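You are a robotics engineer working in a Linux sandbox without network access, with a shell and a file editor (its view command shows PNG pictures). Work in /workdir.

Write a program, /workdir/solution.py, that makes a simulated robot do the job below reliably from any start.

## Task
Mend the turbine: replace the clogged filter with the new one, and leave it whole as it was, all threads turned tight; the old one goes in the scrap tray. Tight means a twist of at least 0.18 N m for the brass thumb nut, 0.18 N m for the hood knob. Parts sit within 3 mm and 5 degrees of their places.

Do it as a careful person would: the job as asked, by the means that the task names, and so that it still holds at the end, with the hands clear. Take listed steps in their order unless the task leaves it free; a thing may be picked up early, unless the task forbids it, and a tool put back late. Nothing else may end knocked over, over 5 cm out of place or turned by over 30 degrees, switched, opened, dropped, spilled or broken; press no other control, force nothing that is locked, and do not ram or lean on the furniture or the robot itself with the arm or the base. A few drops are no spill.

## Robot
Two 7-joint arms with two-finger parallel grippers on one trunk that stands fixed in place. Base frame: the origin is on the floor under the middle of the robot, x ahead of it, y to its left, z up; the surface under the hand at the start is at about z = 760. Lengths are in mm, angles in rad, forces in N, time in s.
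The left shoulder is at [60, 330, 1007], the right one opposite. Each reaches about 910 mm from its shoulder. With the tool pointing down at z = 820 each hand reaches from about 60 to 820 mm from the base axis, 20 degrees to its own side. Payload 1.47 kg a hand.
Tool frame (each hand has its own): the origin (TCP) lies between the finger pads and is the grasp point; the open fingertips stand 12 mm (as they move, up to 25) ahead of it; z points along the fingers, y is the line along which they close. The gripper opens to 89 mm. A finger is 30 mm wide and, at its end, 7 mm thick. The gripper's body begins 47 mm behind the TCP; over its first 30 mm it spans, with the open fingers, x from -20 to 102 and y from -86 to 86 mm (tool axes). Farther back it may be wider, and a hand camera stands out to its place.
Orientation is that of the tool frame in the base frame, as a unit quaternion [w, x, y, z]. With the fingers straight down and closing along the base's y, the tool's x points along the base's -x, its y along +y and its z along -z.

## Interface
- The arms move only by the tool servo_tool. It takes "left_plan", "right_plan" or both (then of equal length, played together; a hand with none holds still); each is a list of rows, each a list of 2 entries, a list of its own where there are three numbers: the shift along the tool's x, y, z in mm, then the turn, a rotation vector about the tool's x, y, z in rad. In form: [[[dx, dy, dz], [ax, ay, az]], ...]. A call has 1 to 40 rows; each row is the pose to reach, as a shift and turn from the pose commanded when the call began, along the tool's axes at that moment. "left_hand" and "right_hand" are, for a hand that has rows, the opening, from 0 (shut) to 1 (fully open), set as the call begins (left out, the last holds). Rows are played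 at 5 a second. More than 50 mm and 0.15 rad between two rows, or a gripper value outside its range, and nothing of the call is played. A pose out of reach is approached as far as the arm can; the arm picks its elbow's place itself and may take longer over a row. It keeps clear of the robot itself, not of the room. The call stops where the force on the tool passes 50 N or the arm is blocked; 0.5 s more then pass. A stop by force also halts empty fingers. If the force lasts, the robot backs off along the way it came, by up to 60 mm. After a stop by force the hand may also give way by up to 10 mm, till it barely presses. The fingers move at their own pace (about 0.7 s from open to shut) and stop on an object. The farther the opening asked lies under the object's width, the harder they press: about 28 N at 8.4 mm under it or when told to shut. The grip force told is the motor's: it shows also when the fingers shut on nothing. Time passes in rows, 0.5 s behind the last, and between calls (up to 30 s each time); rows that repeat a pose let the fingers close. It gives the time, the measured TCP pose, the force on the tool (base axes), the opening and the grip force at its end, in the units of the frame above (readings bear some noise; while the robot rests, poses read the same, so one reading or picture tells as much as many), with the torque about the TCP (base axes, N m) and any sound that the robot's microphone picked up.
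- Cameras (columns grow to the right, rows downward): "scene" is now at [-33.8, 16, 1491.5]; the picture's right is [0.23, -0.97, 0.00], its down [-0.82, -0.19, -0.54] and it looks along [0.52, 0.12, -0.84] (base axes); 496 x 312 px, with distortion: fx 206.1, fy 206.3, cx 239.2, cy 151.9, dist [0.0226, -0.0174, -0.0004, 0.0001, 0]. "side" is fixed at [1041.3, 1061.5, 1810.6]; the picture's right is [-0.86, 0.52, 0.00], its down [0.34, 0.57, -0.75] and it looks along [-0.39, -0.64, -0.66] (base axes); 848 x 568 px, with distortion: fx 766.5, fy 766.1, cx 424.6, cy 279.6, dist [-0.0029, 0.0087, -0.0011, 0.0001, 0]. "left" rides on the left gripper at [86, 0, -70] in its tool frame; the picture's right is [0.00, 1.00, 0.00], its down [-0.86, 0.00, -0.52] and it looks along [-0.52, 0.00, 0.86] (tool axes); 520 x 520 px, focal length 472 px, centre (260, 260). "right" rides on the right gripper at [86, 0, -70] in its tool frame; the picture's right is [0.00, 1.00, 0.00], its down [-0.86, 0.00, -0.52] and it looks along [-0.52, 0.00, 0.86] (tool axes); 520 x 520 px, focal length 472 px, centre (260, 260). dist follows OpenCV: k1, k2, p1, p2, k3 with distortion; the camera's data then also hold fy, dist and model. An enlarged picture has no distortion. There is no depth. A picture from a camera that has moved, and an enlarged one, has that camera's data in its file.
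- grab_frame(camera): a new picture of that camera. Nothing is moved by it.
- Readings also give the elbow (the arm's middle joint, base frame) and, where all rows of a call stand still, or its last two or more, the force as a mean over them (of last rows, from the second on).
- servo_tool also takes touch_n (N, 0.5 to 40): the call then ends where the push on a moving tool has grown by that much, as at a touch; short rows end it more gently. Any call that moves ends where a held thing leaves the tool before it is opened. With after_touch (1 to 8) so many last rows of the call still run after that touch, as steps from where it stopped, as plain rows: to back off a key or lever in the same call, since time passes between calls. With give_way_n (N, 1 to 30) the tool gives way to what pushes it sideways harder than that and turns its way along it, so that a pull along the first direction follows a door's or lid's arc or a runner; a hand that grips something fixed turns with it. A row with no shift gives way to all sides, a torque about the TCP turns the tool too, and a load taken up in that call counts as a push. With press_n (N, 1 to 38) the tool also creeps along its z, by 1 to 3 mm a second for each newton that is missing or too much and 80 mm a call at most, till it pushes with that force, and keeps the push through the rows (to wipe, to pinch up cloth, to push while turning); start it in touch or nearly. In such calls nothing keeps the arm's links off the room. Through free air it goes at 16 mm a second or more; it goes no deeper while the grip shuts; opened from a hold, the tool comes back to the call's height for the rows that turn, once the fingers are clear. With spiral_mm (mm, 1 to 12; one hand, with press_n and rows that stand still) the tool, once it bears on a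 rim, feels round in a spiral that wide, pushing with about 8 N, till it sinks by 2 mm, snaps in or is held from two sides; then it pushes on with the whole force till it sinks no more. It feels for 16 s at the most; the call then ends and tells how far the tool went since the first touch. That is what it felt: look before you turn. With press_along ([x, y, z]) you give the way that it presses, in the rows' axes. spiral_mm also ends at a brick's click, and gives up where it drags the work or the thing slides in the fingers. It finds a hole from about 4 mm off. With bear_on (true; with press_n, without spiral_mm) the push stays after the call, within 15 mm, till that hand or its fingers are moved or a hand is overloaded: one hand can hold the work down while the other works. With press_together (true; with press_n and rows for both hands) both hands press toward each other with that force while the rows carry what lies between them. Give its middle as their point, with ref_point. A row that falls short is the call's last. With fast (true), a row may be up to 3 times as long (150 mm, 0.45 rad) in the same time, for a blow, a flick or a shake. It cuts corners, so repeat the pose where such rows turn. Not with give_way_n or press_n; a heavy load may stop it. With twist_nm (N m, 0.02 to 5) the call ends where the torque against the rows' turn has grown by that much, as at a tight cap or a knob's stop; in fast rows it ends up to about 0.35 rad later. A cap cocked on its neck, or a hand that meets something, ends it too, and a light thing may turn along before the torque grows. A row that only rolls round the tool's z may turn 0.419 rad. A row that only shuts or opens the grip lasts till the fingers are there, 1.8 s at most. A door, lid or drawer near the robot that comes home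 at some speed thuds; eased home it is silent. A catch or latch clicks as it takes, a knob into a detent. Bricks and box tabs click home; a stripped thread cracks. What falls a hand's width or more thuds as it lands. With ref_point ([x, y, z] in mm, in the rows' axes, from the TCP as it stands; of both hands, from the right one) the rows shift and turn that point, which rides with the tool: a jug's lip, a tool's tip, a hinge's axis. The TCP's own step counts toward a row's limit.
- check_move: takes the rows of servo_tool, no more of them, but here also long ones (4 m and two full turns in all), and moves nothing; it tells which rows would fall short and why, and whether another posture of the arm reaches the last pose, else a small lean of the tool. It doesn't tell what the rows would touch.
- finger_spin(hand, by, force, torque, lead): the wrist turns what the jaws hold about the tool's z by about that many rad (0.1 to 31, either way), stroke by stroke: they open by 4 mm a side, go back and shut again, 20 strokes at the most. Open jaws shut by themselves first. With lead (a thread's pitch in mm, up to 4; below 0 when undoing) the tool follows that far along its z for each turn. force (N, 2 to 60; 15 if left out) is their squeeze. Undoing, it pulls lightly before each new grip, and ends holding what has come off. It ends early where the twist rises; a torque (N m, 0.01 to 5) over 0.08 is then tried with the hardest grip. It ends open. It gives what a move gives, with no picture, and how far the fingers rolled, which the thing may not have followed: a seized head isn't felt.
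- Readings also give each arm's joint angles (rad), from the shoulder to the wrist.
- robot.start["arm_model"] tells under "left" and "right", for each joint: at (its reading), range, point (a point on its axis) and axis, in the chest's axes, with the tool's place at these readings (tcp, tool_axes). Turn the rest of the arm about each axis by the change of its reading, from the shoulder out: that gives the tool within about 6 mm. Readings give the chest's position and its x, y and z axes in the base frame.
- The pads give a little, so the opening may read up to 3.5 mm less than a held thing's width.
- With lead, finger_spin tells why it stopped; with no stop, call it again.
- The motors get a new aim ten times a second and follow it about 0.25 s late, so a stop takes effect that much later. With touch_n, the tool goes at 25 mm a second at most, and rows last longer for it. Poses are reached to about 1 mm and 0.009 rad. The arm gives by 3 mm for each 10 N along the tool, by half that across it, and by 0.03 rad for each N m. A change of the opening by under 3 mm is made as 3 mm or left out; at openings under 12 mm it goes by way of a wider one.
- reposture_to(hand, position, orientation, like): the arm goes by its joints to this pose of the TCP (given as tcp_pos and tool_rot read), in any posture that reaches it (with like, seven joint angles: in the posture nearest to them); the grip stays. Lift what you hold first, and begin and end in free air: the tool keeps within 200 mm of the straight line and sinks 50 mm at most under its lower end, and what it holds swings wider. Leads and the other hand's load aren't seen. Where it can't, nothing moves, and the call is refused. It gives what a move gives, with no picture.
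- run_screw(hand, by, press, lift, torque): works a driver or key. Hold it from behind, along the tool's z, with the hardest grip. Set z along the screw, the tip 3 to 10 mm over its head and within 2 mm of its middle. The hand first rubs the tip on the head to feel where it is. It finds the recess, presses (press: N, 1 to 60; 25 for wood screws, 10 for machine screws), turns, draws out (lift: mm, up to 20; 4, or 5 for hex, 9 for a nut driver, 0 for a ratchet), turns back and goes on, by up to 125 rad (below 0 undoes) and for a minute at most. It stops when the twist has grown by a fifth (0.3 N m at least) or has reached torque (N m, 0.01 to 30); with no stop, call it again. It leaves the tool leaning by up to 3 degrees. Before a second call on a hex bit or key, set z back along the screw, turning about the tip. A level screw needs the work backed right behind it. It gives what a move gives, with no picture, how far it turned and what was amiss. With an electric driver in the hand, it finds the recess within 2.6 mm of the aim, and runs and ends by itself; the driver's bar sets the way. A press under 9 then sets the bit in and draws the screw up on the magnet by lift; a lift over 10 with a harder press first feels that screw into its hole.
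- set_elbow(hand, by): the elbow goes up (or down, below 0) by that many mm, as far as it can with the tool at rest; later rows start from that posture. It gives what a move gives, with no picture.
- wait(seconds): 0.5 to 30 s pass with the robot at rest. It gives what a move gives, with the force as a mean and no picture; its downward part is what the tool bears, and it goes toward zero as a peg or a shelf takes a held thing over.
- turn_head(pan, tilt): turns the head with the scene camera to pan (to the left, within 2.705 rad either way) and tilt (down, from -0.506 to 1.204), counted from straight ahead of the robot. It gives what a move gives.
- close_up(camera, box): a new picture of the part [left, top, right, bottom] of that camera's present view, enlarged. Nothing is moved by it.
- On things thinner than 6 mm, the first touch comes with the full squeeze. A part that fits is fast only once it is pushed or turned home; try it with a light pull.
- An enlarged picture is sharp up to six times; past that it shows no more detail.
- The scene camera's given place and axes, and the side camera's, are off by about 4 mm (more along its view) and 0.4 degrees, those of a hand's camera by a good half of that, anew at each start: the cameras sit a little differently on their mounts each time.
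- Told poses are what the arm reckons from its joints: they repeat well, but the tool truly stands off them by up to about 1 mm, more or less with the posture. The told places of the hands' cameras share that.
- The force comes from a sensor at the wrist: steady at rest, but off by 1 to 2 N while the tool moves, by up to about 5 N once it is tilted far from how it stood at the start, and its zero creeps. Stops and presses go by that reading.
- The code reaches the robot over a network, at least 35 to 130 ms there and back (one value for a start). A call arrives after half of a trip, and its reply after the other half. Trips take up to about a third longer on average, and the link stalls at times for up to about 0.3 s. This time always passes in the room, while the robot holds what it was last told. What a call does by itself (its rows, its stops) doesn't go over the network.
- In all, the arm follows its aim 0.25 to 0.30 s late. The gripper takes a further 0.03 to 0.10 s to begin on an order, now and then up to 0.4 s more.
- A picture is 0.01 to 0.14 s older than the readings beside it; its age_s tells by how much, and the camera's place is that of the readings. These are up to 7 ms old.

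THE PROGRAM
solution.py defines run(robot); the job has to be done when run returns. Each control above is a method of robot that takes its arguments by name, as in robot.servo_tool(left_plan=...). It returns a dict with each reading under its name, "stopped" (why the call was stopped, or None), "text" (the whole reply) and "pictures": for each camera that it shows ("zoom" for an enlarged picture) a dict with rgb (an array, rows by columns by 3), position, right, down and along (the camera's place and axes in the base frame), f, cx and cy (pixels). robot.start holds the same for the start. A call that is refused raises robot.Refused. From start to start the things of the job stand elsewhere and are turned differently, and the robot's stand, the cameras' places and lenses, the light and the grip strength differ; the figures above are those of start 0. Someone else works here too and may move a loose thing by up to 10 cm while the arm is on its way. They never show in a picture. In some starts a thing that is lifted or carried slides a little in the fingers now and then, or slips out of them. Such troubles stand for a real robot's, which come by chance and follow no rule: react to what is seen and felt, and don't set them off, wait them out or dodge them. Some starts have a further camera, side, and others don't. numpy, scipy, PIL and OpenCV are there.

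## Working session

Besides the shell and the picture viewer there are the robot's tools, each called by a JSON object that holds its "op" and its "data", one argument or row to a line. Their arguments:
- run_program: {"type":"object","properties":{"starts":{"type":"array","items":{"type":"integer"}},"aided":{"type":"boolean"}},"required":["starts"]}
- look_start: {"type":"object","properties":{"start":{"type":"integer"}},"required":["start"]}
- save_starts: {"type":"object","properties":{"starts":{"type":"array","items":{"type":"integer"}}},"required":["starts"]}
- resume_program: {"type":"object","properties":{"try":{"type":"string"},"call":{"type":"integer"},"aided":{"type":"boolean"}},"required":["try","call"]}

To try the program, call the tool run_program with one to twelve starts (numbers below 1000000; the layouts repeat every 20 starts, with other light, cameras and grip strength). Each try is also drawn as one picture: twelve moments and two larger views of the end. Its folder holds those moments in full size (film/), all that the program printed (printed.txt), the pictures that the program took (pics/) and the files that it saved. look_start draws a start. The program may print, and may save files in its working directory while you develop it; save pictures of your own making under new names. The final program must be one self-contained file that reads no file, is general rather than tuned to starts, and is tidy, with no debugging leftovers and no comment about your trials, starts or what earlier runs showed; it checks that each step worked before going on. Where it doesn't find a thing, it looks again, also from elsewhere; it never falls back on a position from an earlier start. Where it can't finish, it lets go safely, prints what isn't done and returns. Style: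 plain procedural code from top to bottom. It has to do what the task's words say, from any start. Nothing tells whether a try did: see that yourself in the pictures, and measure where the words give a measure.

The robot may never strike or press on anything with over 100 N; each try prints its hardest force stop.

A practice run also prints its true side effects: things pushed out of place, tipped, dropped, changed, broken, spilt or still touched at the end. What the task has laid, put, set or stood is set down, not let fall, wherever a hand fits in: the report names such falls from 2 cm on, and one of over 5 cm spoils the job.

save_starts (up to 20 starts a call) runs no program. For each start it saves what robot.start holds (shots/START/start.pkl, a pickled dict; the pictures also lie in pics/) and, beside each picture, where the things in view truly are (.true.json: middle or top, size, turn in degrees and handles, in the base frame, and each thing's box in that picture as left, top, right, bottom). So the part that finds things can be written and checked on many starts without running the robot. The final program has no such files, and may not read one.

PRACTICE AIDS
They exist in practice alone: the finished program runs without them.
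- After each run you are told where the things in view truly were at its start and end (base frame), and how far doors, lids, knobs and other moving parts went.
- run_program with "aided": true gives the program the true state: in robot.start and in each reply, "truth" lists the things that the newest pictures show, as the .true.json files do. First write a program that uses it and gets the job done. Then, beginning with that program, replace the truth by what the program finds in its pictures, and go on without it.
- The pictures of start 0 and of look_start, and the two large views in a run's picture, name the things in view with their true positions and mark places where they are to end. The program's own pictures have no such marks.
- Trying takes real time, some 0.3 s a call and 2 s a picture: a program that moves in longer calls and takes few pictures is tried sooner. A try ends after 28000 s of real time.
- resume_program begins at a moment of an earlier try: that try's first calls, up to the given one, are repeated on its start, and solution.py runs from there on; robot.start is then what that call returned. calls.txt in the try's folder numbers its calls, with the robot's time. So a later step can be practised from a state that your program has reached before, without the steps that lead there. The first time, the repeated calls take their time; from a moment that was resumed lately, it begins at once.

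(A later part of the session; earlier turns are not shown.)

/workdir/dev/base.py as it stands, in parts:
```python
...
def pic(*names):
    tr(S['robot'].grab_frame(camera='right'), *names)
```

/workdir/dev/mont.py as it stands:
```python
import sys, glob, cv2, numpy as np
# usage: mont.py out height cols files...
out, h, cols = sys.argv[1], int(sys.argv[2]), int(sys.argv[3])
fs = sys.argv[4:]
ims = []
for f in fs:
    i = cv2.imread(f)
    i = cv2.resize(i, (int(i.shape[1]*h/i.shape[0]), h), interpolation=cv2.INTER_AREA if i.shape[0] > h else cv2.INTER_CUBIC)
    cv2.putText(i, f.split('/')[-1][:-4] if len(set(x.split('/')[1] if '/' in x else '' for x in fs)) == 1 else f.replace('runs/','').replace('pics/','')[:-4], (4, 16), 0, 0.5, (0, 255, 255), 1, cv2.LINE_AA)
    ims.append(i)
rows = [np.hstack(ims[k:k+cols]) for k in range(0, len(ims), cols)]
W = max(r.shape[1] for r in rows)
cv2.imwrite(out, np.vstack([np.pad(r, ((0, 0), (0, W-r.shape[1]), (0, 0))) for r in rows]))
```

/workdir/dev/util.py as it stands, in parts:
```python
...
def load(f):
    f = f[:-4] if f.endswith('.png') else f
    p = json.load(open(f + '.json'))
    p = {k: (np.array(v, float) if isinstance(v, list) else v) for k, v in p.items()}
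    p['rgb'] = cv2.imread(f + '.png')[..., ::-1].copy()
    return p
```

View /workdir/v1.png

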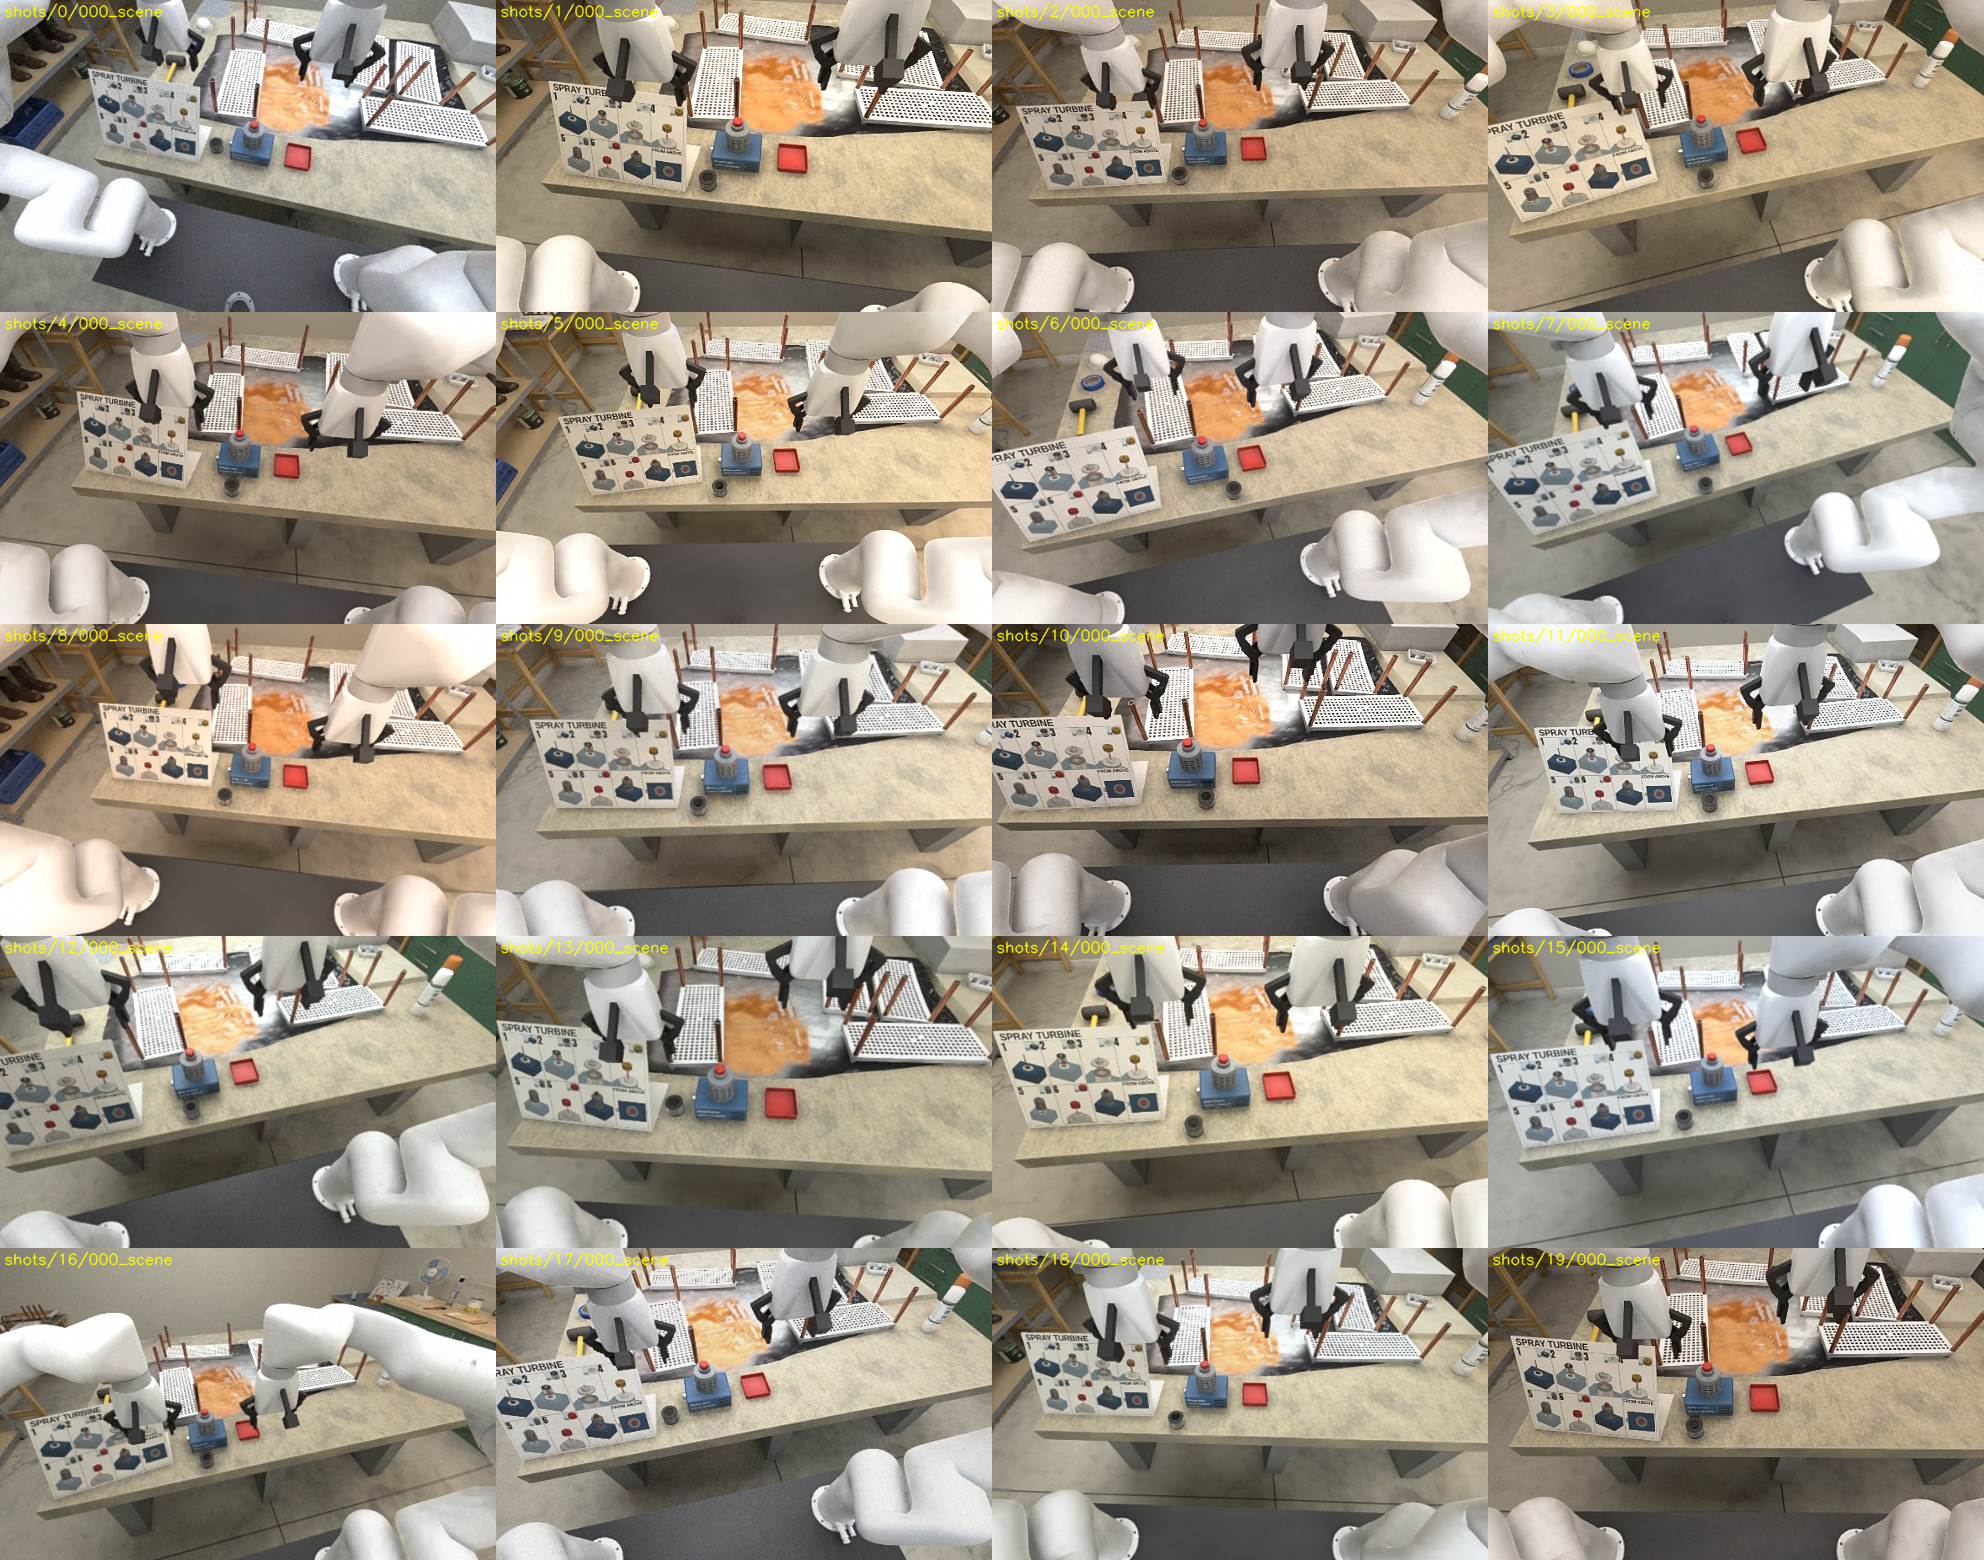

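```bash
cd /workdir; python3 dev/mont.py v1.png 330 6 $(ls runs/011_start0/pics/*.png | head -36); python3 dev/mont.py v2.png 330 6 $(ls runs/010_start0/pics/*.png runs/005_start0/pics/*.png| head -36)
```

```text
(no output)
```

View /workdir/v1.png

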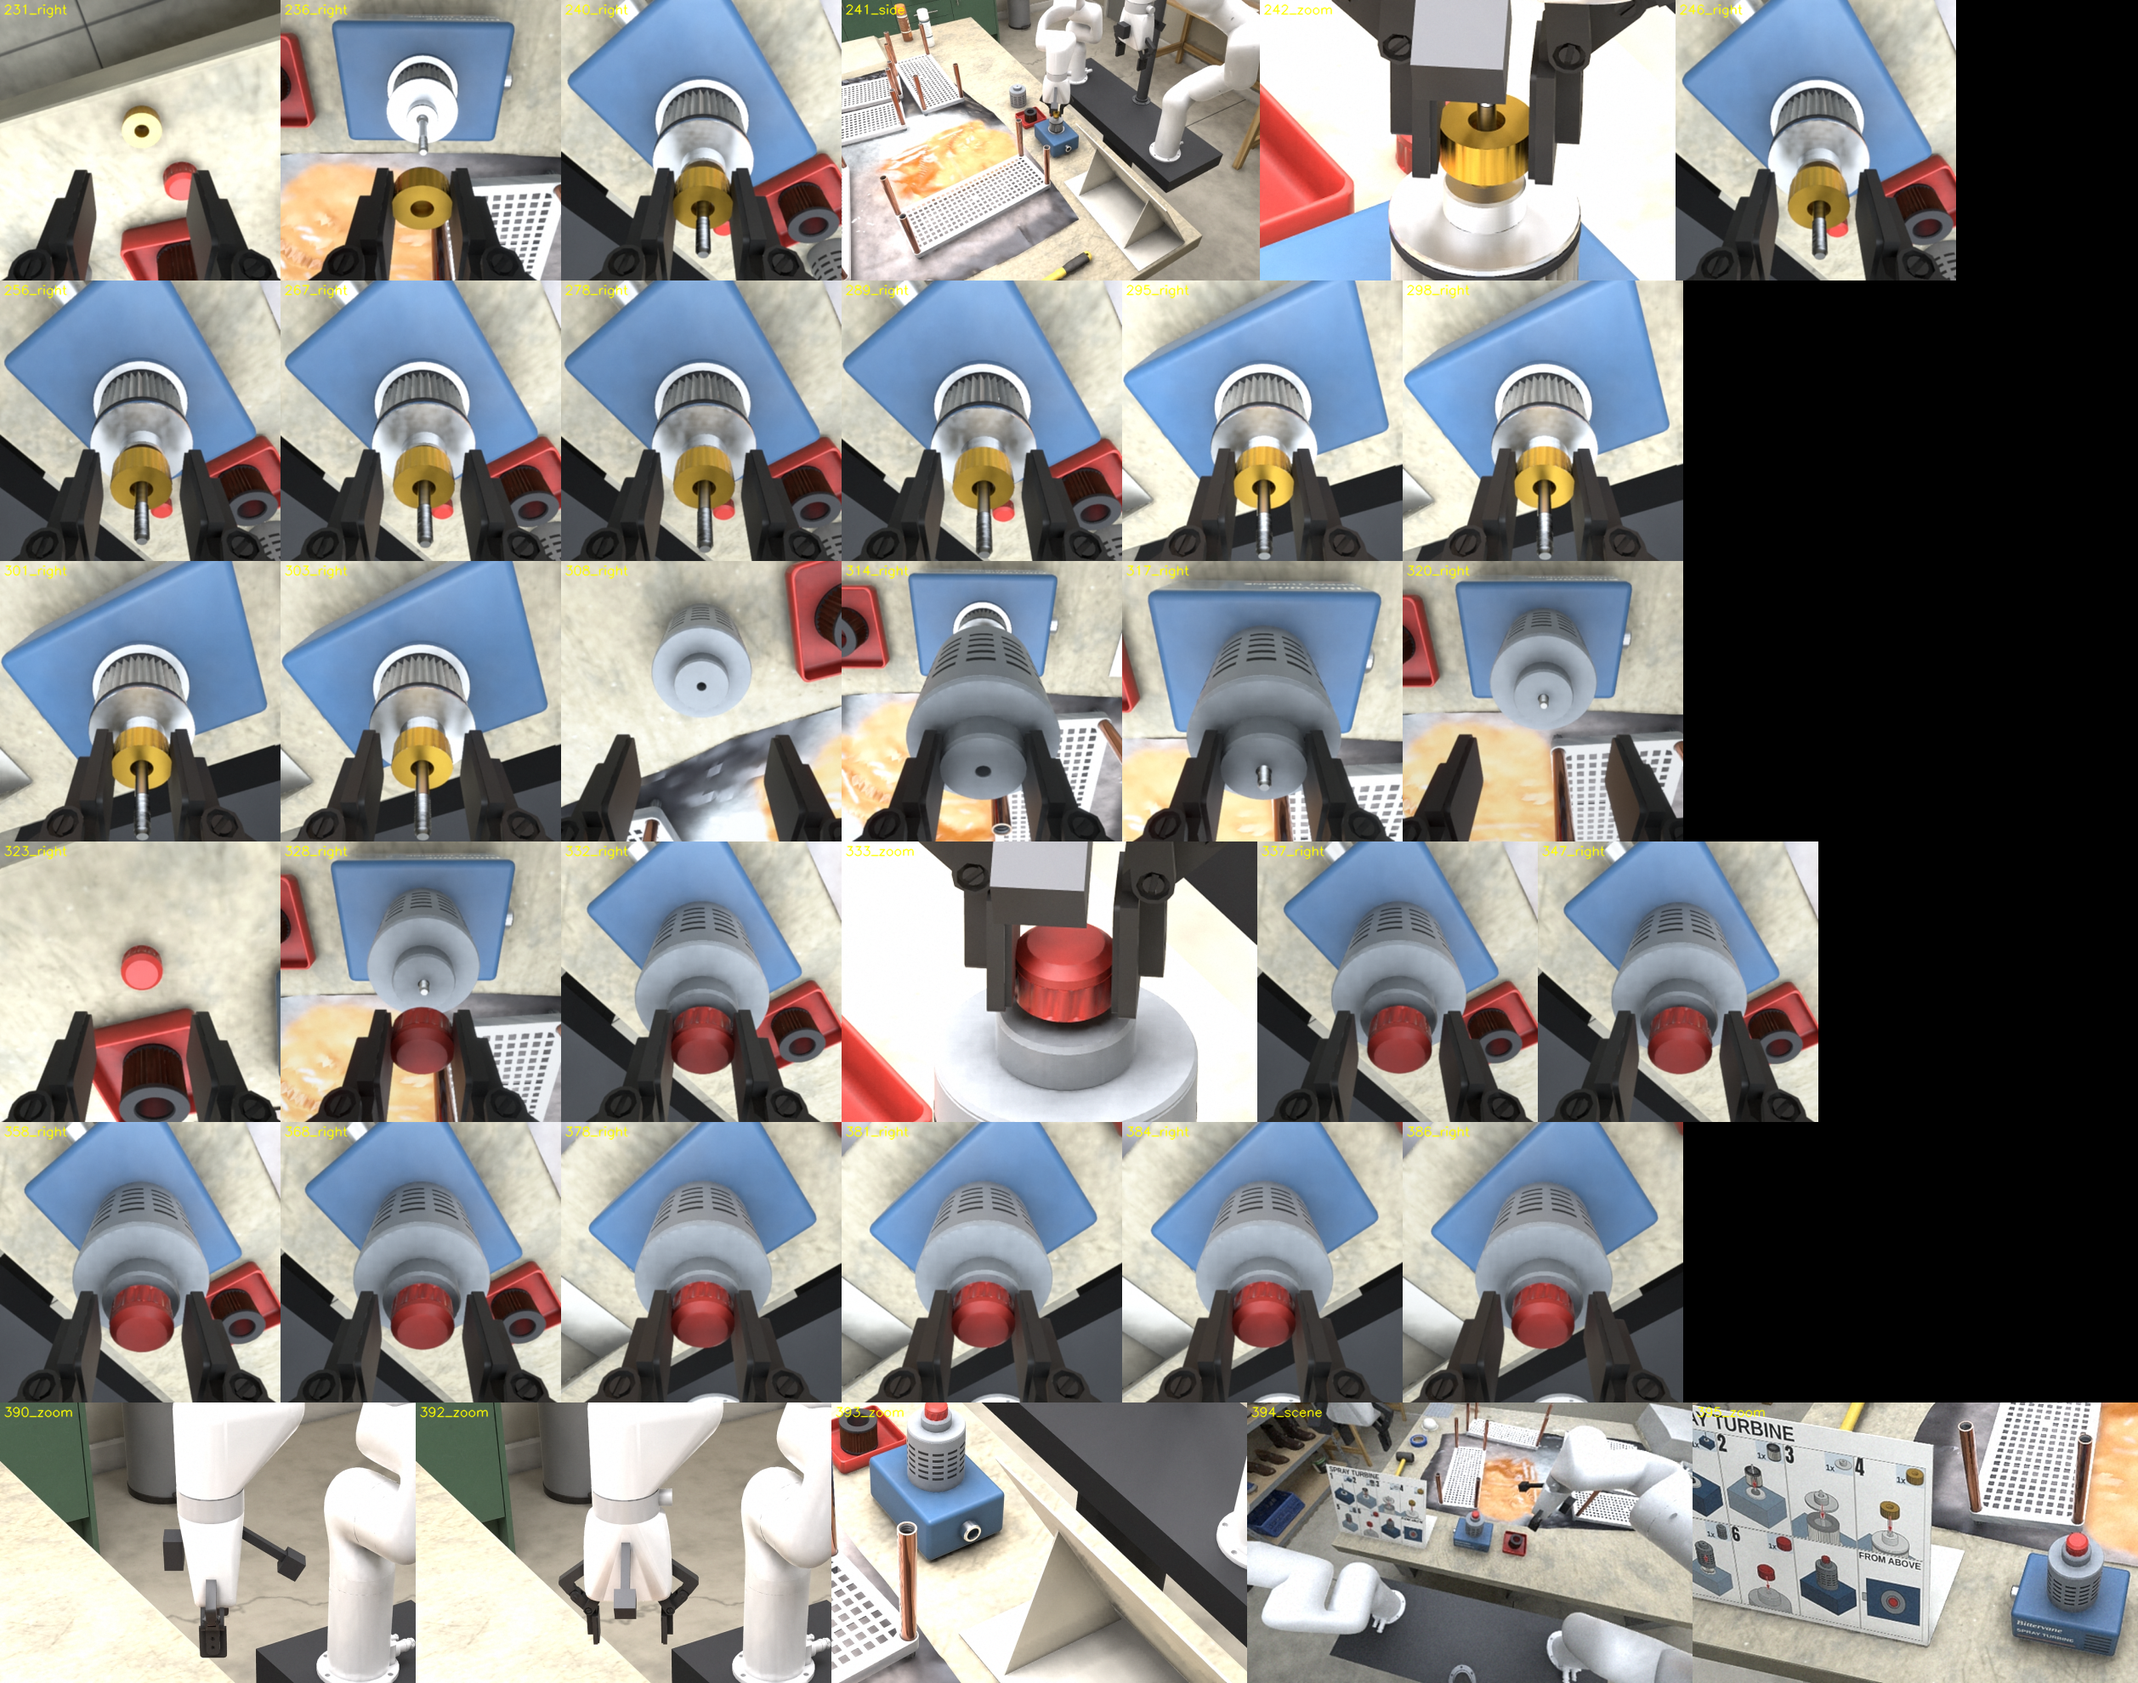

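View /workdir/v2.png

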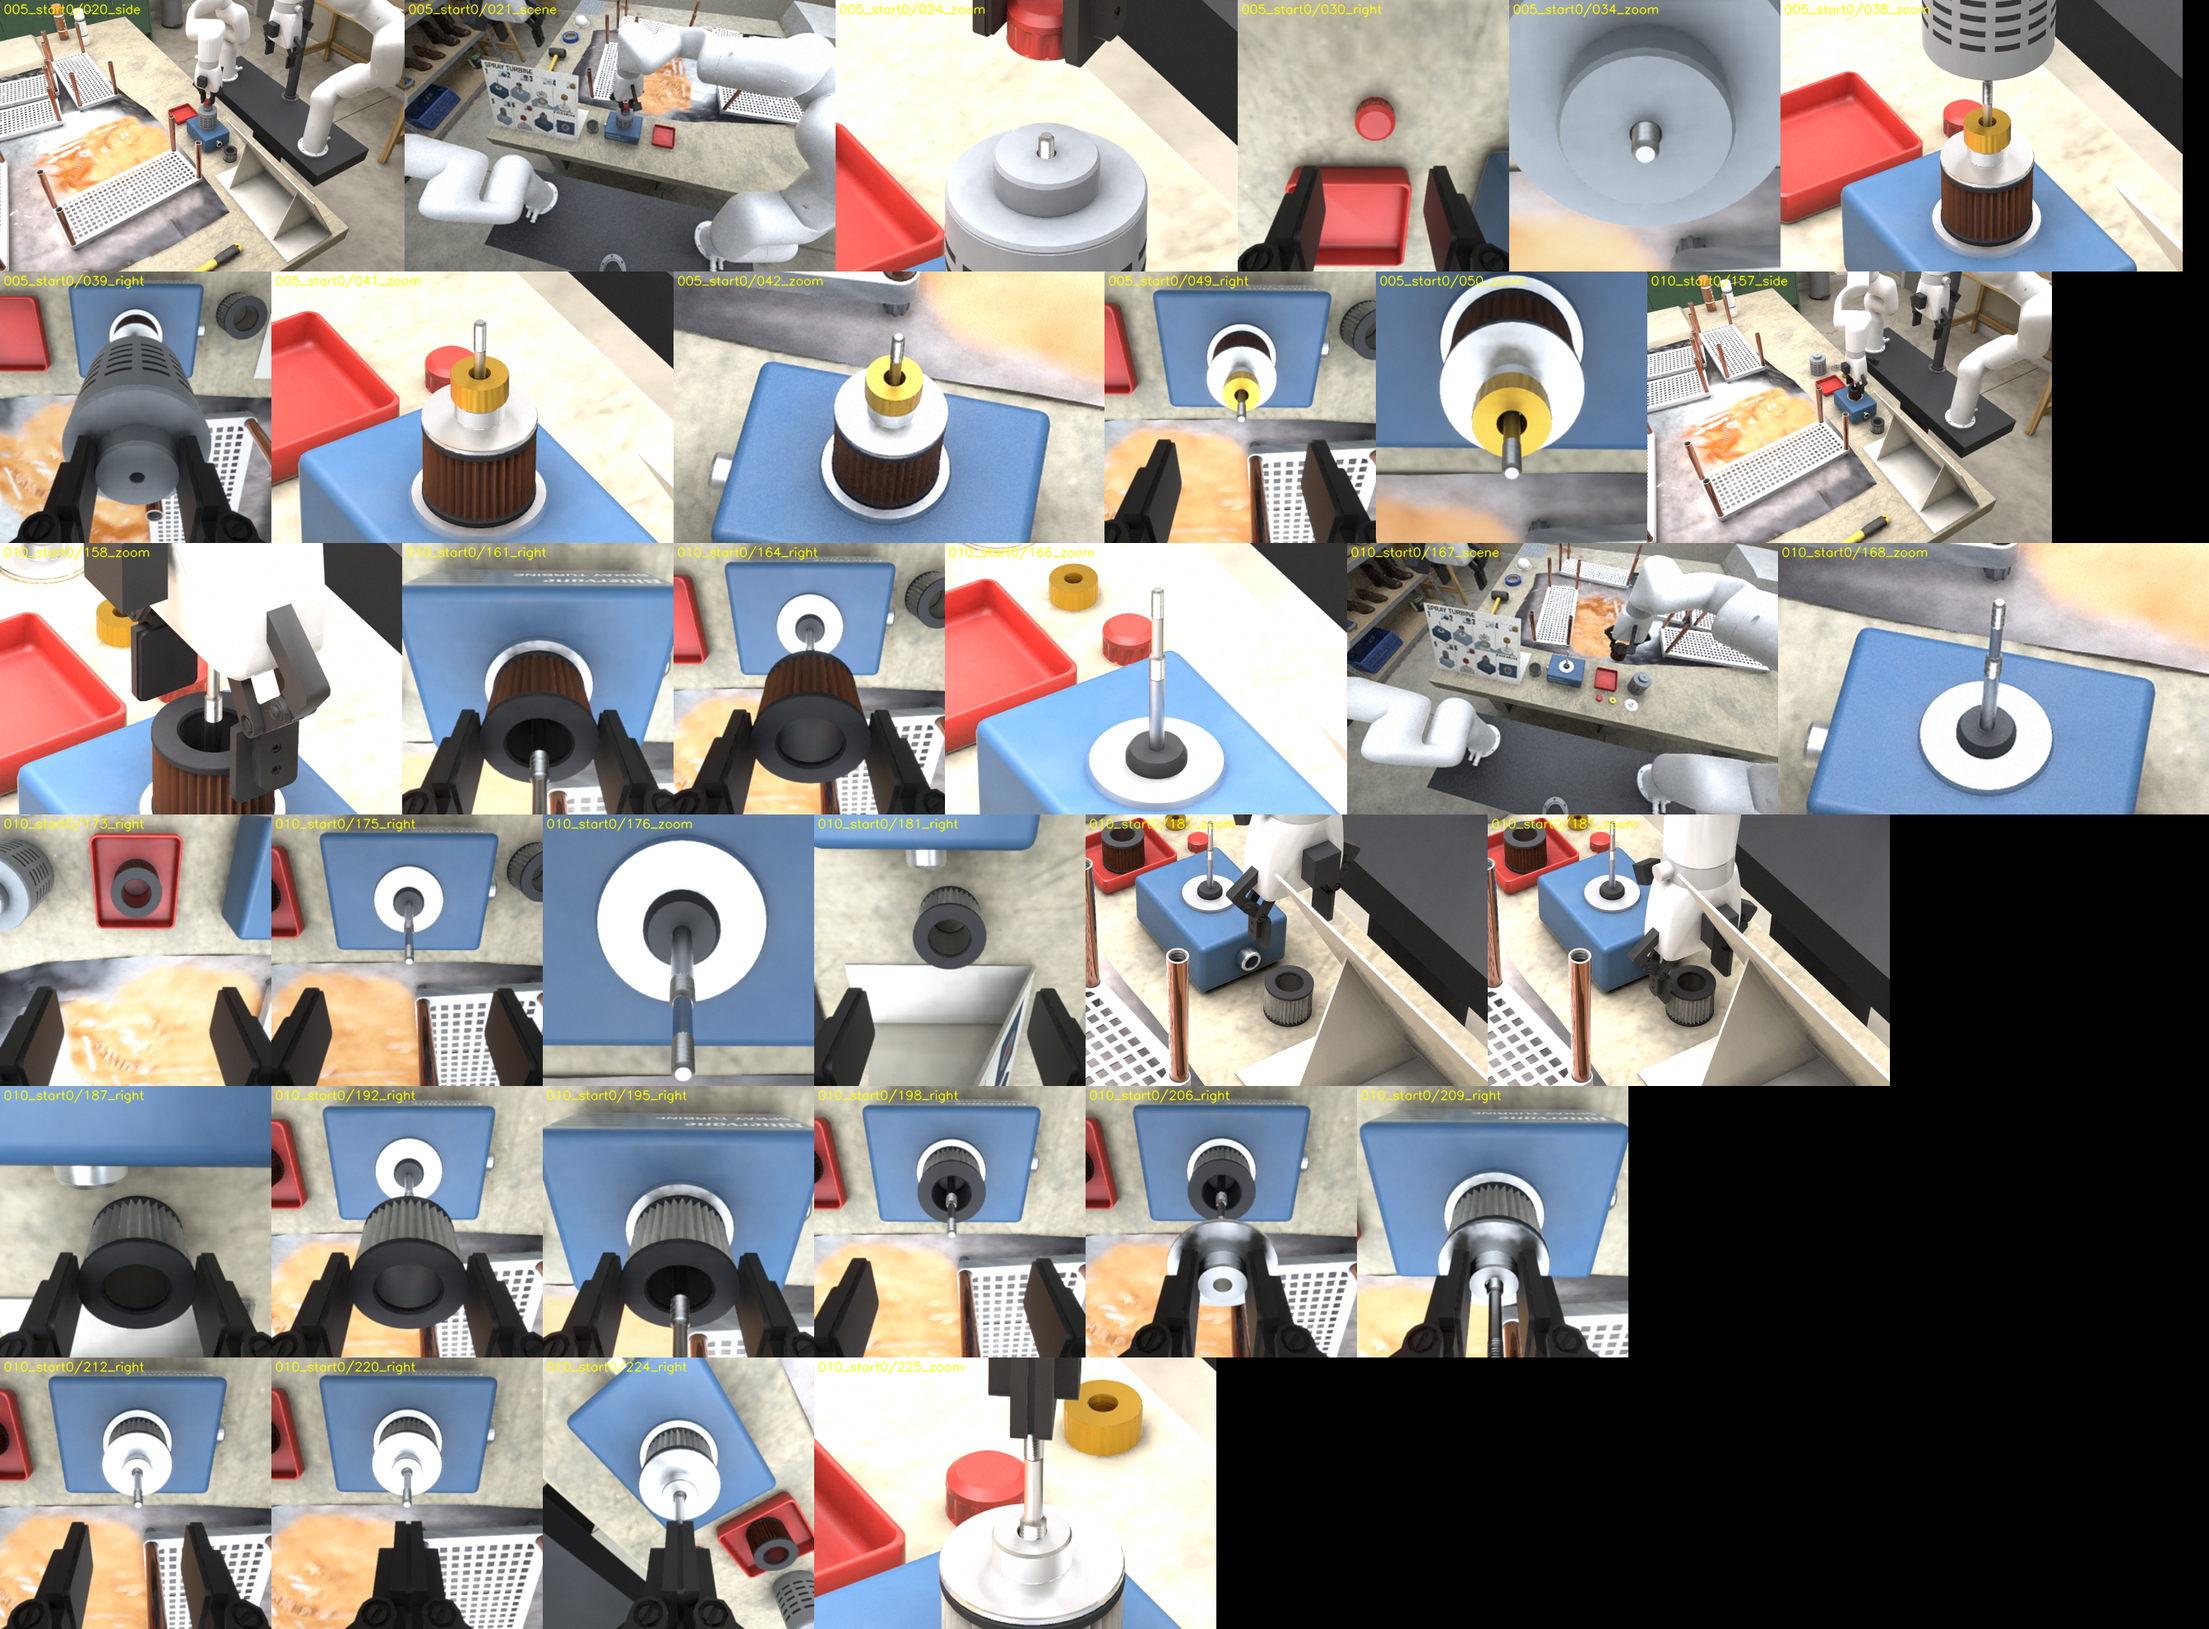

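```bash
cd /workdir; cat runs/005_start0/pics/049_right.json; echo; cat runs/005_start0/pics/050_zoom.json; echo; cat runs/005_start0/pics/042_zoom.json; echo; cat runs/005_start0/pics/021_scene.json; echo; python3 - <<'E'
import pickle, numpy as np, cv2, json
print(cv2.imread('runs/005_start0/pics/042_zoom.png').shape, cv2.imread('runs/005_start0/pics/050_zoom.png').shape)
for s in range(20):
    d=pickle.load(open(f'shots/{s}/start.pkl','rb'))
    p=d['pictures']['scene']
    T={t['name']:t for t in json.load(open(f'shots/{s}/pics/000_scene.true.json'))['things']}
    k=np.array(T['hood knob']['centre'][:2])
    print(s,k,'filt',np.array(T['new filter']['centre'][:2])-k,'leaf',np.array(T['spray turbine leaflet']['centre'][:2])-k,T['spray turbine leaflet']['yaw'],'tb',T['spray turbine']['yaw'],np.round(p['position']),p['dist'][:2],d['head pan, tilt'],np.round(d['left_tcp_pos']),np.round(d['right_tcp_pos']),d['left_joint angles'][6],d['right_joint angles'][6])
print(d['arm_model']['left']); print(d['arm_model']['right'])
E
grep -n "" runs/011_start0/calls.txt | sed -n '225,245p' | cut -c1-200
```

```text
{"position": [340.7, 70.6, 1069.7], "right": [-0.003, 1.0, -0.0022], "down": [0.8549, 0.0038, 0.5189], "along": [0.5189, -0.0003, -0.8549], "f": 472.1, "cx": 260.0, "cy": 260.0, "age_s": 0.042}
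{"position": [340.6, 70.6, 1069.7], "right": [-0.0031, 1.0, -0.0022], "down": [0.8549, 0.0038, 0.5189], "along": [0.5189, -0.0003, -0.8549], "f": 985.9, "cx": 254.8, "cy": 338.3, "age_s": 0.032}
{"position": [-33.8, 16.0, 1491.5], "right": [0.2292, -0.9734, 0.0], "down": [-0.8212, -0.1933, -0.5369], "along": [0.5226, 0.1231, -0.8436], "f": 1785.5, "cx": 128.3, "cy": 310.8, "age_s": 0.043}
{"position": [-33.8, 16.0, 1491.5], "right": [0.2292, -0.9734, 0.0], "down": [-0.8212, -0.1934, -0.5369], "along": [0.5226, 0.1231, -0.8436], "f": 206.1, "cx": 239.2, "cy": 151.9, "fy": 206.3, "dist": [0.0226, -0.0174, -0.0004, 0.0001, 0], "model": "radial", "age_s": 0.046}
(312, 496, 3) (520, 520, 3)
0 [425.  70.] filt [-16. 147.] leaf [ -6. 410.] -90.0 tb -90.0 [ -34.   16. 1492.] [ 0.0226 -0.0174] [0.232, 1.004] [ 408.  290. 1158.] [ 384.  -81. 1199.] -2.505 -2.494
225:225 530.9 s servo_tool
226:226 534.5 s servo_tool
227:227 537.2 s servo_tool
228:228 537.3 s grab_frame
229:229 538.3 s servo_tool
230:230 542.3 s servo_tool
231:231 545.1 s servo_tool
232:232 546.1 s servo_tool
233:233 549.7 s servo_tool
234:234 552.5 s servo_tool
235:235 553.5 s servo_tool
236:236 557.1 s servo_tool
237:237 560.0 s servo_tool
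238:238 560.0 s grab_frame
239:239 561.2 s servo_tool
240:240 565.4 s servo_tool
241:241 568.1 s servo_tool
242:242 569.3 s servo_tool
243:243 572.9 s servo_tool
244:244 575.7 s servo_tool
245:245 576.7 s servo_toolTraceback (most recent call last):
  File "<stdin>", line 8, in <module>
KeyError: 'spray turbine'
```

```bash
cd /workdir; python3 - <<'E'
import pickle, numpy as np, cv2, json, glob
for s in range(20):
    d=pickle.load(open(f'shots/{s}/start.pkl','rb'))
    p=d['pictures']['scene']
    T={t['name']:t for f in glob.glob(f'shots/{s}/pics/*.true.json') for t in json.load(open(f))['things']}
    k=np.array(T['hood knob']['centre'][:2])
    print(s,k,'filt',np.array(T['new filter']['centre'][:2])-k,'leaf',np.array(T['spray turbine leaflet']['centre'][:2])-k,T['spray turbine leaflet']['yaw'],p['dist'][:2],d['head pan, tilt'],np.round(d['left_tcp_pos']),np.round(d['right_tcp_pos']),d['left_joint angles'][6],d['right_joint angles'][6], 'side' in d['pictures'])
print(d['arm_model']['left']); print(d['arm_model']['right']); print(d['chest axes'])
E
```

```text
0 [425.  70.] filt [-16. 147.] leaf [ -6. 410.] -90.0 [ 0.0226 -0.0174] [0.232, 1.004] [ 408.  290. 1158.] [ 384.  -81. 1199.] -2.505 -2.494 True
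1 [525.  70.] filt [-116.   81.] leaf [-47. 353.] -93.0 [ 0.0226 -0.0174] [0.122, 0.904] [ 335.  202. 1186.] [ 363. -145. 1224.] -2.41 -2.473 True
2 [525.  70.] filt [-113.   94.] leaf [-40. 357.] -88.0 [ 0.0226 -0.0174] [-0.028, 0.925] [ 409.  218. 1134.] [ 371. -127. 1213.] -2.4 -2.48 True
3 [575. -80.] filt [-127.   17.] leaf [-18. 401.] -82.0 [ 0.0226 -0.0174] [-0.243, 0.878] [ 458.   68. 1128.] [ 326. -217. 1204.] -2.559 -2.395 TrueTraceback (most recent call last):
  File "<stdin>", line 7, in <module>
KeyError: 'spray turbine leaflet'
```

```bash
cd /workdir; python3 - <<'E'
import pickle, numpy as np, cv2, json, glob
for s in range(20):
    d=pickle.load(open(f'shots/{s}/start.pkl','rb'))
    p=d['pictures']['scene']
    T={t['name']:t for f in glob.glob(f'shots/{s}/pics/*.true.json') for t in json.load(open(f))['things']}
    k=np.array(T['hood knob']['centre'][:2]); L=T.get('spray turbine leaflet')
    print(s,k,'filt',np.array(T['new filter']['centre'][:2])-k,'leaf',L and (np.array(L['centre'][:2])-k,L['yaw']),np.round(d['left_tcp_pos']),np.round(d['right_tcp_pos']),d['left_joint angles'][6],d['right_joint angles'][6], 'side' in d['pictures'])
print(d['arm_model']['left']); print(d['arm_model']['right']); print(d['chest axes'])
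E
```

```text
0 [425.  70.] filt [-16. 147.] leaf (array([ -6., 410.]), -90.0) [ 408.  290. 1158.] [ 384.  -81. 1199.] -2.505 -2.494 True
1 [525.  70.] filt [-116.   81.] leaf (array([-47., 353.]), -93.0) [ 335.  202. 1186.] [ 363. -145. 1224.] -2.41 -2.473 True
2 [525.  70.] filt [-113.   94.] leaf (array([-40., 357.]), -88.0) [ 409.  218. 1134.] [ 371. -127. 1213.] -2.4 -2.48 True
3 [575. -80.] filt [-127.   17.] leaf (array([-18., 401.]), -82.0) [ 458.   68. 1128.] [ 326. -217. 1204.] -2.559 -2.395 True
4 [575.  70.] filt [-123.   14.] leaf None [ 348.  181. 1182.] [ 355. -164. 1133.] -2.47 -2.428 True
5 [475. -30.] filt [-120.   84.] leaf (array([-12., 378.]), -82.0) [ 366.  138. 1185.] [ 334. -204. 1134.] -2.436 -2.368 True
6 [475. -30.] filt [-123.  -84.] leaf (array([-46., 397.]), -85.0) [ 458.   65. 1164.] [ 340. -194. 1194.] -2.545 -2.416 True
7 [525. -80.] filt [-154.   10.] leaf (array([-40., 412.]), -88.0) [ 384.   79. 1167.] [ 294. -259. 1226.] -2.485 -2.398 True
8 [525.  20.] filt [-126.   89.] leaf None [ 362.  149. 1231.] [ 346. -183. 1132.] -2.494 -2.426 True
9 [525.  20.] filt [-111.   97.] leaf (array([ -1., 379.]), -92.0) [ 364.  144. 1177.] [ 353. -170. 1171.] -2.492 -2.41 True
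10 [475. 120.] filt [-110.  -50.] leaf None [ 345.  184. 1177.] [ 378. -102. 1235.] -2.395 -2.522 True
11 [575. -30.] filt [-113.   20.] leaf (array([  0., 341.]), -96.0) [ 374.  116. 1138.] [ 353. -169. 1211.] -2.496 -2.409 True
12 [525.  20.] filt [-119.   34.] leaf None [ 358.  159. 1220.] [ 342. -192. 1213.] -2.541 -2.435 True
13 [475.  70.] filt [-22. 150.] leaf (array([  1., 410.]), -94.0) [ 341.  194. 1140.] [ 377. -106. 1236.] -2.515 -2.519 True
14 [525. -30.] filt [-125.  102.] leaf None [ 382.   85. 1202.] [ 350. -176. 1201.] -2.485 -2.429 True
15 [625. -80.] filt [-121.  117.] leaf None [ 385.   74. 1213.] [ 346. -183. 1160.] -2.48 -2.396 True
16 [625. -30.] filt [-119.   20.] leaf (array([-18., 381.]), -82.0) [ 375.  108. 1126.] [ 338. -197. 1132.] -2.489 -2.367 True
17 [525. -30.] filt [-63. 146.] leaf (array([-30., 411.]), -90.0) [ 376.  107. 1133.] [ 332. -207. 1189.] -2.449 -2.405 True
18 [575. 120.] filt [-128.  104.] leaf None [ 338.  198. 1184.] [ 379. -100. 1221.] -2.484 -2.513 True
19 [525.  70.] filt [-117.   43.] leaf (array([-38., 353.]), -96.0) [ 359.  157. 1156.] [ 366. -138. 1232.] -2.513 -2.494 True
{'at': [0.85416, -0.41521, -0.23719, 1.88757, -0.09547, 1.65859, -2.51362], 'range': [[-3.05433, 3.05433], [-2.02458, 2.05949], [-3.05433, 3.05433], [-0.05236, 3.15905], [-3.05433, 3.05433], [-1.65806, 3.10669], [-3.05433, 3.05433]], 'point': [[60.0, 330.0, 0.0], [60.0, 330.0, 0.0], [-17.6, 419.1, 268.1], [22.3, 392.0, 288.7], [297.3, 201.5, 395.5], [297.3, 201.5, 395.5], [358.8, 156.9, 298.5]], 'axis': [[0.0, 0.0, -1.0], [0.754, 0.6569, 0.0], [0.265, -0.3041, -0.915], [0.5916, 0.8006, -0.0948], [-0.8061, 0.5853, -0.0876], [0.5875, 0.8092, 0.0001], [0.0, -0.0001, 1.0]], 'slides': [False, False, False, False, False, False, False], 'tcp': [358.8, 156.9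, 148.7], 'tool_axes': [[-1.0, 0.0001, 0.0], [0.0001, 1.0, 0.0001], [0.0, 0.0001, -1.0]]}
{'at': [0.99449, -0.25709, -0.32987, 1.51041, -0.08727, 1.87396, -2.4932], 'range': [[-3.05433, 3.05433], [-2.02458, 2.05949], [-3.05433, 3.05433], [-0.05236, 3.15905], [-3.05433, 3.05433], [-1.65806, 3.10669], [-3.05433, 3.05433]], 'point': [[60.0, -330.0, 0.0], [60.0, -330.0, 0.0], [19.4, -392.5, 283.4], [59.8, -361.5, 296.0], [306.0, -183.2, 471.9], [306.0, -183.2, 471.9], [366.6, -137.4, 374.9]], 'axis': [[0.0, 0.0, 1.0], [-0.8384, 0.545, 0.0], [-0.1386, -0.2132, 0.9671], [-0.6225, 0.7782, 0.0824], [0.7605, 0.5767, 0.2985], [-0.6041, 0.7969, -0.0009], [0.0005, -0.0007, -1.0]], 'slides': [False, False, False, False, False, False, False], 'tcp': [366.7, -137.5, 225.1], 'tool_axes': [[-1.0, -0.0002, -0.0005], [-0.0002, 1.0, -0.0007], [0.0005, -0.0007, -1.0]]}
[[1.0, -0.0002, 0.0], [0.0002, 1.0, 0.0], [0.0, 0.0, 1.0]]
```

```bash
mkdir -p /workdir/src; cd /workdir; cat > dev/see.py <<'E'
import cv2
import numpy as np
from scipy.spatial.transform import Rotation
UP = np.array([0.0, 0.0, 1.0])

PROFILES = {
 'knob': [(0, 0), (15, 0), (15, 14), (11.7, 17), (0, 17)],
 'nut': [(5.25, 0), (13.8, 0), (13.8, 13), (5.25, 13)],
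 'plate': [(4.5, 0), (28, 0), (28, 3), (12, 3), (12, 14), (4.5, 14)],
 'filter': [(16, 0), (28, 0), (28, 45), (16, 45)],
 'hood': [(3.7, 0), (38, 0), (38, 83.5), (20, 84), (20, 98.5), (3.7, 99)],
 'tip': [(0, -8), (3, -8), (3, -1), (2, 0), (0, 0)],
}

def project(pic, points):
    d = np.asarray(points, float) - pic['position']
    scale = pic['f'] / np.maximum(d @ pic['along'], 1.0)
    return np.stack([pic['cx'] - 0.5 + scale * (d @ pic['right']), pic['cy'] - 0.5 + scale * (d @ pic['down'])], -1)

def backproject(pic, uv, z):
    uv = np.asarray(uv, float) + 0.5 - [pic['cx'], pic['cy']]
    ray = pic['along'] + (uv[..., :1] * pic['right'] + uv[..., 1:] * pic['down']) / pic['f']
    return pic['position'] + ray * (z - pic['position'][2]) / ray[..., 2:]

def sample(image, uv):
    uv = uv.astype(np.float32)
    return cv2.remap(image, uv[..., 0], uv[..., 1], cv2.INTER_LINEAR, borderMode=cv2.BORDER_CONSTANT)

def edge_field(pic, blur):
    blur = round(2 ** (round(2 * np.log2(max(blur, 1.0))) / 2), 2)
    if blur not in pic:
        smooth = cv2.GaussianBlur(np.sqrt(pic['rgb'].astype(np.float32) + 4) * 16, (0, 0), blur)
        gx, gy = (cv2.Sobel(smooth, -1, *d) * blur / 8 for d in ((1, 0), (0, 1)))
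        xx, yy, xy = (gx * gx).mean(2), (gy * gy).mean(2), (gx * gy).mean(2)
        energy = xx + yy + 1e-6
        strength = np.sqrt(energy)
        gain = (energy / (energy + 1.0) * (0.6 + 0.4 * strength / (strength + 12))) / energy
        pic[blur] = np.dstack([(xx - yy) * gain, 2 * xy * gain]).astype(np.float32)
    return pic[blur]

def turned_outline(profile, feet, axes, eye, count=36):
    """Rims and flanks of a turned part: points, tangents and whether eye sees them."""
    corner = np.array(profile, float)
    ahead = np.roll(corner, -1, 0) - corner
    behind = np.roll(ahead, 1, 0)
    axes = np.broadcast_to(axes, feet.shape)
    high = ((eye - feet) * axes).sum(1, keepdims=True)
    toward = eye - feet - high * axes
    far = np.linalg.norm(toward, axis=1, keepdims=True) + 1e-6
    toward = toward / far
    across = np.cross(axes, toward)
    parts = []
    for (r, z), a, b in zip(corner, ahead, behind):
        if r == 0:
            continue
        phi = np.broadcast_to((np.arange(count) + 0.5) * 2 * np.pi / count, (len(feet), count))
        faces = [d[1] * (far * np.cos(phi) - r) - d[0] * (high - z) > 0 for d in (a, b)]
        convex = b[0] * a[1] - b[1] * a[0] > 0
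        parts.append((phi, r + 0 * phi, z + 0 * phi, faces[0] | faces[1] if convex else faces[0] & faces[1], phi < 0))
        if a[1] > 5 and a[0] == 0:
            n = count // 4
            phi = np.arccos(np.minimum(r / far, 1)) * np.repeat([-1, 1], n)
            level = z + a[1] * np.tile(np.arange(n) + 0.5, 2) / n
            parts.append((phi, r + 0 * phi, level + 0 * phi, np.broadcast_to(far > r, phi.shape), phi < 9))
    phi, r, z, seen, flank = (np.hstack(column) for column in zip(*parts))
    keep = seen.any(0)
    phi, r, z, seen, flank = (column[:, keep] for column in (phi, r, z, seen, flank))
    cos, sin = np.cos(phi), np.sin(phi)
    for level in np.unique(corner[:, 1]):
        radius = corner[corner[:, 1] == level, 0].max()
        t = (level - z) / (high - z)
        seen &= (t <= 1e-4) | (t > 1) | (np.hypot(r * cos + t * (far - r * cos), r * sin * (1 - t)) > radius - 0.02)
    keep = seen.any(0)
    cos, sin, r, z, seen, flank = (column[:, keep] for column in (cos, sin, r, z, seen, flank))
    basis = np.stack([toward, across, axes], 1)
    points = feet[:, None] + np.stack([r * cos, r * sin, z], -1) @ basis
    tangents = np.stack([-sin * ~flank, cos * ~flank, flank], -1) @ basis
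    return points, tangents, seen

def edge_support(pic, outline, blur):
    points, tangents, seen = outline
    uv = project(pic, points)
    way = project(pic, points + 0.2 * tangents) - uv
    height, width = pic['rgb'].shape[:2]
    seen = seen & (uv > 1).all(-1) & (uv < [width - 2, height - 2]).all(-1)
    field = sample(edge_field(pic, blur), uv)
    du, dv = way[..., 0], way[..., 1]
    match = (field[..., 0] * (dv * dv - du * du) - field[..., 1] * 2 * du * dv) / (du * du + dv * dv + 1e-12)
    return (match * seen).sum(1) / np.maximum(seen.sum(1), 0.6 * outline[2].sum(1) + 1)

def grid(centre, span, step):
    axes = [c + s * np.arange(-np.ceil(w / s), np.ceil(w / s) + 1) for c, w, s in np.broadcast(centre, span, step)]
    return np.stack(np.meshgrid(*axes, indexing='ij'), -1).reshape(-1, len(axes))

def scores(pic, model, guesses, mm):
    spot = model(guesses[len(guesses) // 2][None])[0][0].mean(0)
    blur = 0.5 * mm * pic['f'] / ((spot - pic['position']) @ pic['along'])
    return np.concatenate([edge_support(pic, model(guesses[k:k + 1500]), blur) for k in range(0, len(guesses), 1500)])

def fit(pic, model, centre, span, step, finest=0.06):
    step = np.broadcast_to(step, len(centre)).astype(float)
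    while True:
        guesses = grid(centre, span, step)
        support = scores(pic, model, guesses, step[0])
        centre = guesses[support.argmax()]
        if step[0] < finest * 1.5:
            return centre, support.max()
        step = step / 2
        span = 3 * step

def standing(profile, z, pic):
    return lambda g: turned_outline(profile, np.c_[g, np.full(len(g), z)], UP, pic['position'])

def overlay(pic, outline, size=520):
    k = size / pic['rgb'].shape[0]
    im = cv2.resize(pic['rgb'], None, fx=k, fy=k, interpolation=cv2.INTER_CUBIC)
    for u, v in (project(pic, outline[0][0][outline[2][0]]) + .5) * k - .5:
        cv2.circle(im, (int(u * 16), int(v * 16)), 20, (0, 255, 0), -1, cv2.LINE_AA, 4)
    return im[..., ::-1]
E
cat > dev/t1.py <<'E'
import sys, time; sys.path.insert(0,'dev')
from see import *; from util import load
ims=[]
for f,name,z,c,span in [('011_start0/pics/231_right','nut',760,(340,-110),100),('011_start0/pics/323_right','knob',760,(340,-60),100),('011_start0/pics/308_right','hood',760,(430,-240),100),('010_start0/pics/181_right','filter',760,(409,217),100),
  ('005_start0/pics/050_zoom','tip',942,(425,70),4),('005_start0/pics/034_zoom','tip',942,(425,70),4),('010_start0/pics/176_zoom','tip',942,(425,70),4),('010_start0/pics/212_right','plate',884,(425,70),30),
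  ('005_start0/pics/050_zoom','nut',899,(425,70),20),('005_start0/pics/034_zoom','hood',835,(425,70),20),('011_start0/pics/395_zoom','filter',760,(409,217),100),('011_start0/pics/395_zoom','hood',835,(425,70),100)]:
    p=load('runs/'+f); t=time.time()
    m=standing(PROFILES[name],z,p)
    x,s=fit(p,m,np.array(c,float),span,2 if span>5 else .4)
    print(f,name,x.round(2),round(s,2),round(time.time()-t,2))
    ims.append(cv2.resize(overlay(p,m(x[None])),(520,520)))
cv2.imwrite('v1.png',np.vstack([np.hstack(ims[k:k+4]) for k in range(0,len(ims),4)]))
E
python3 dev/t1.py
```

```text
011_start0/pics/231_right nut [ 282.62 -113.88] 0.7 0.31
011_start0/pics/323_right knob [339.75 -97.69] 0.74 0.27
011_start0/pics/308_right hood [ 431.38 -256.19] 0.57 0.53
010_start0/pics/181_right filter [410.19 216.94] 0.7 0.3
005_start0/pics/050_zoom tip [427.   71.4] 0.52 0.05
005_start0/pics/034_zoom tip [426.55  71.5 ] 0.58 0.05
010_start0/pics/176_zoom tip [426.75  71.4 ] 0.56 0.05
010_start0/pics/212_right plate [427.    71.56] 0.53 0.1
005_start0/pics/050_zoom nut [426.44  71.56] 0.7 0.1
005_start0/pics/034_zoom hood [425.88  71.62] 0.43 0.14
011_start0/pics/395_zoom filter [500.81 294.81] 0.21 0.28
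011_start0/pics/395_zoom hood [427.    70.69] 0.47 0.49
```

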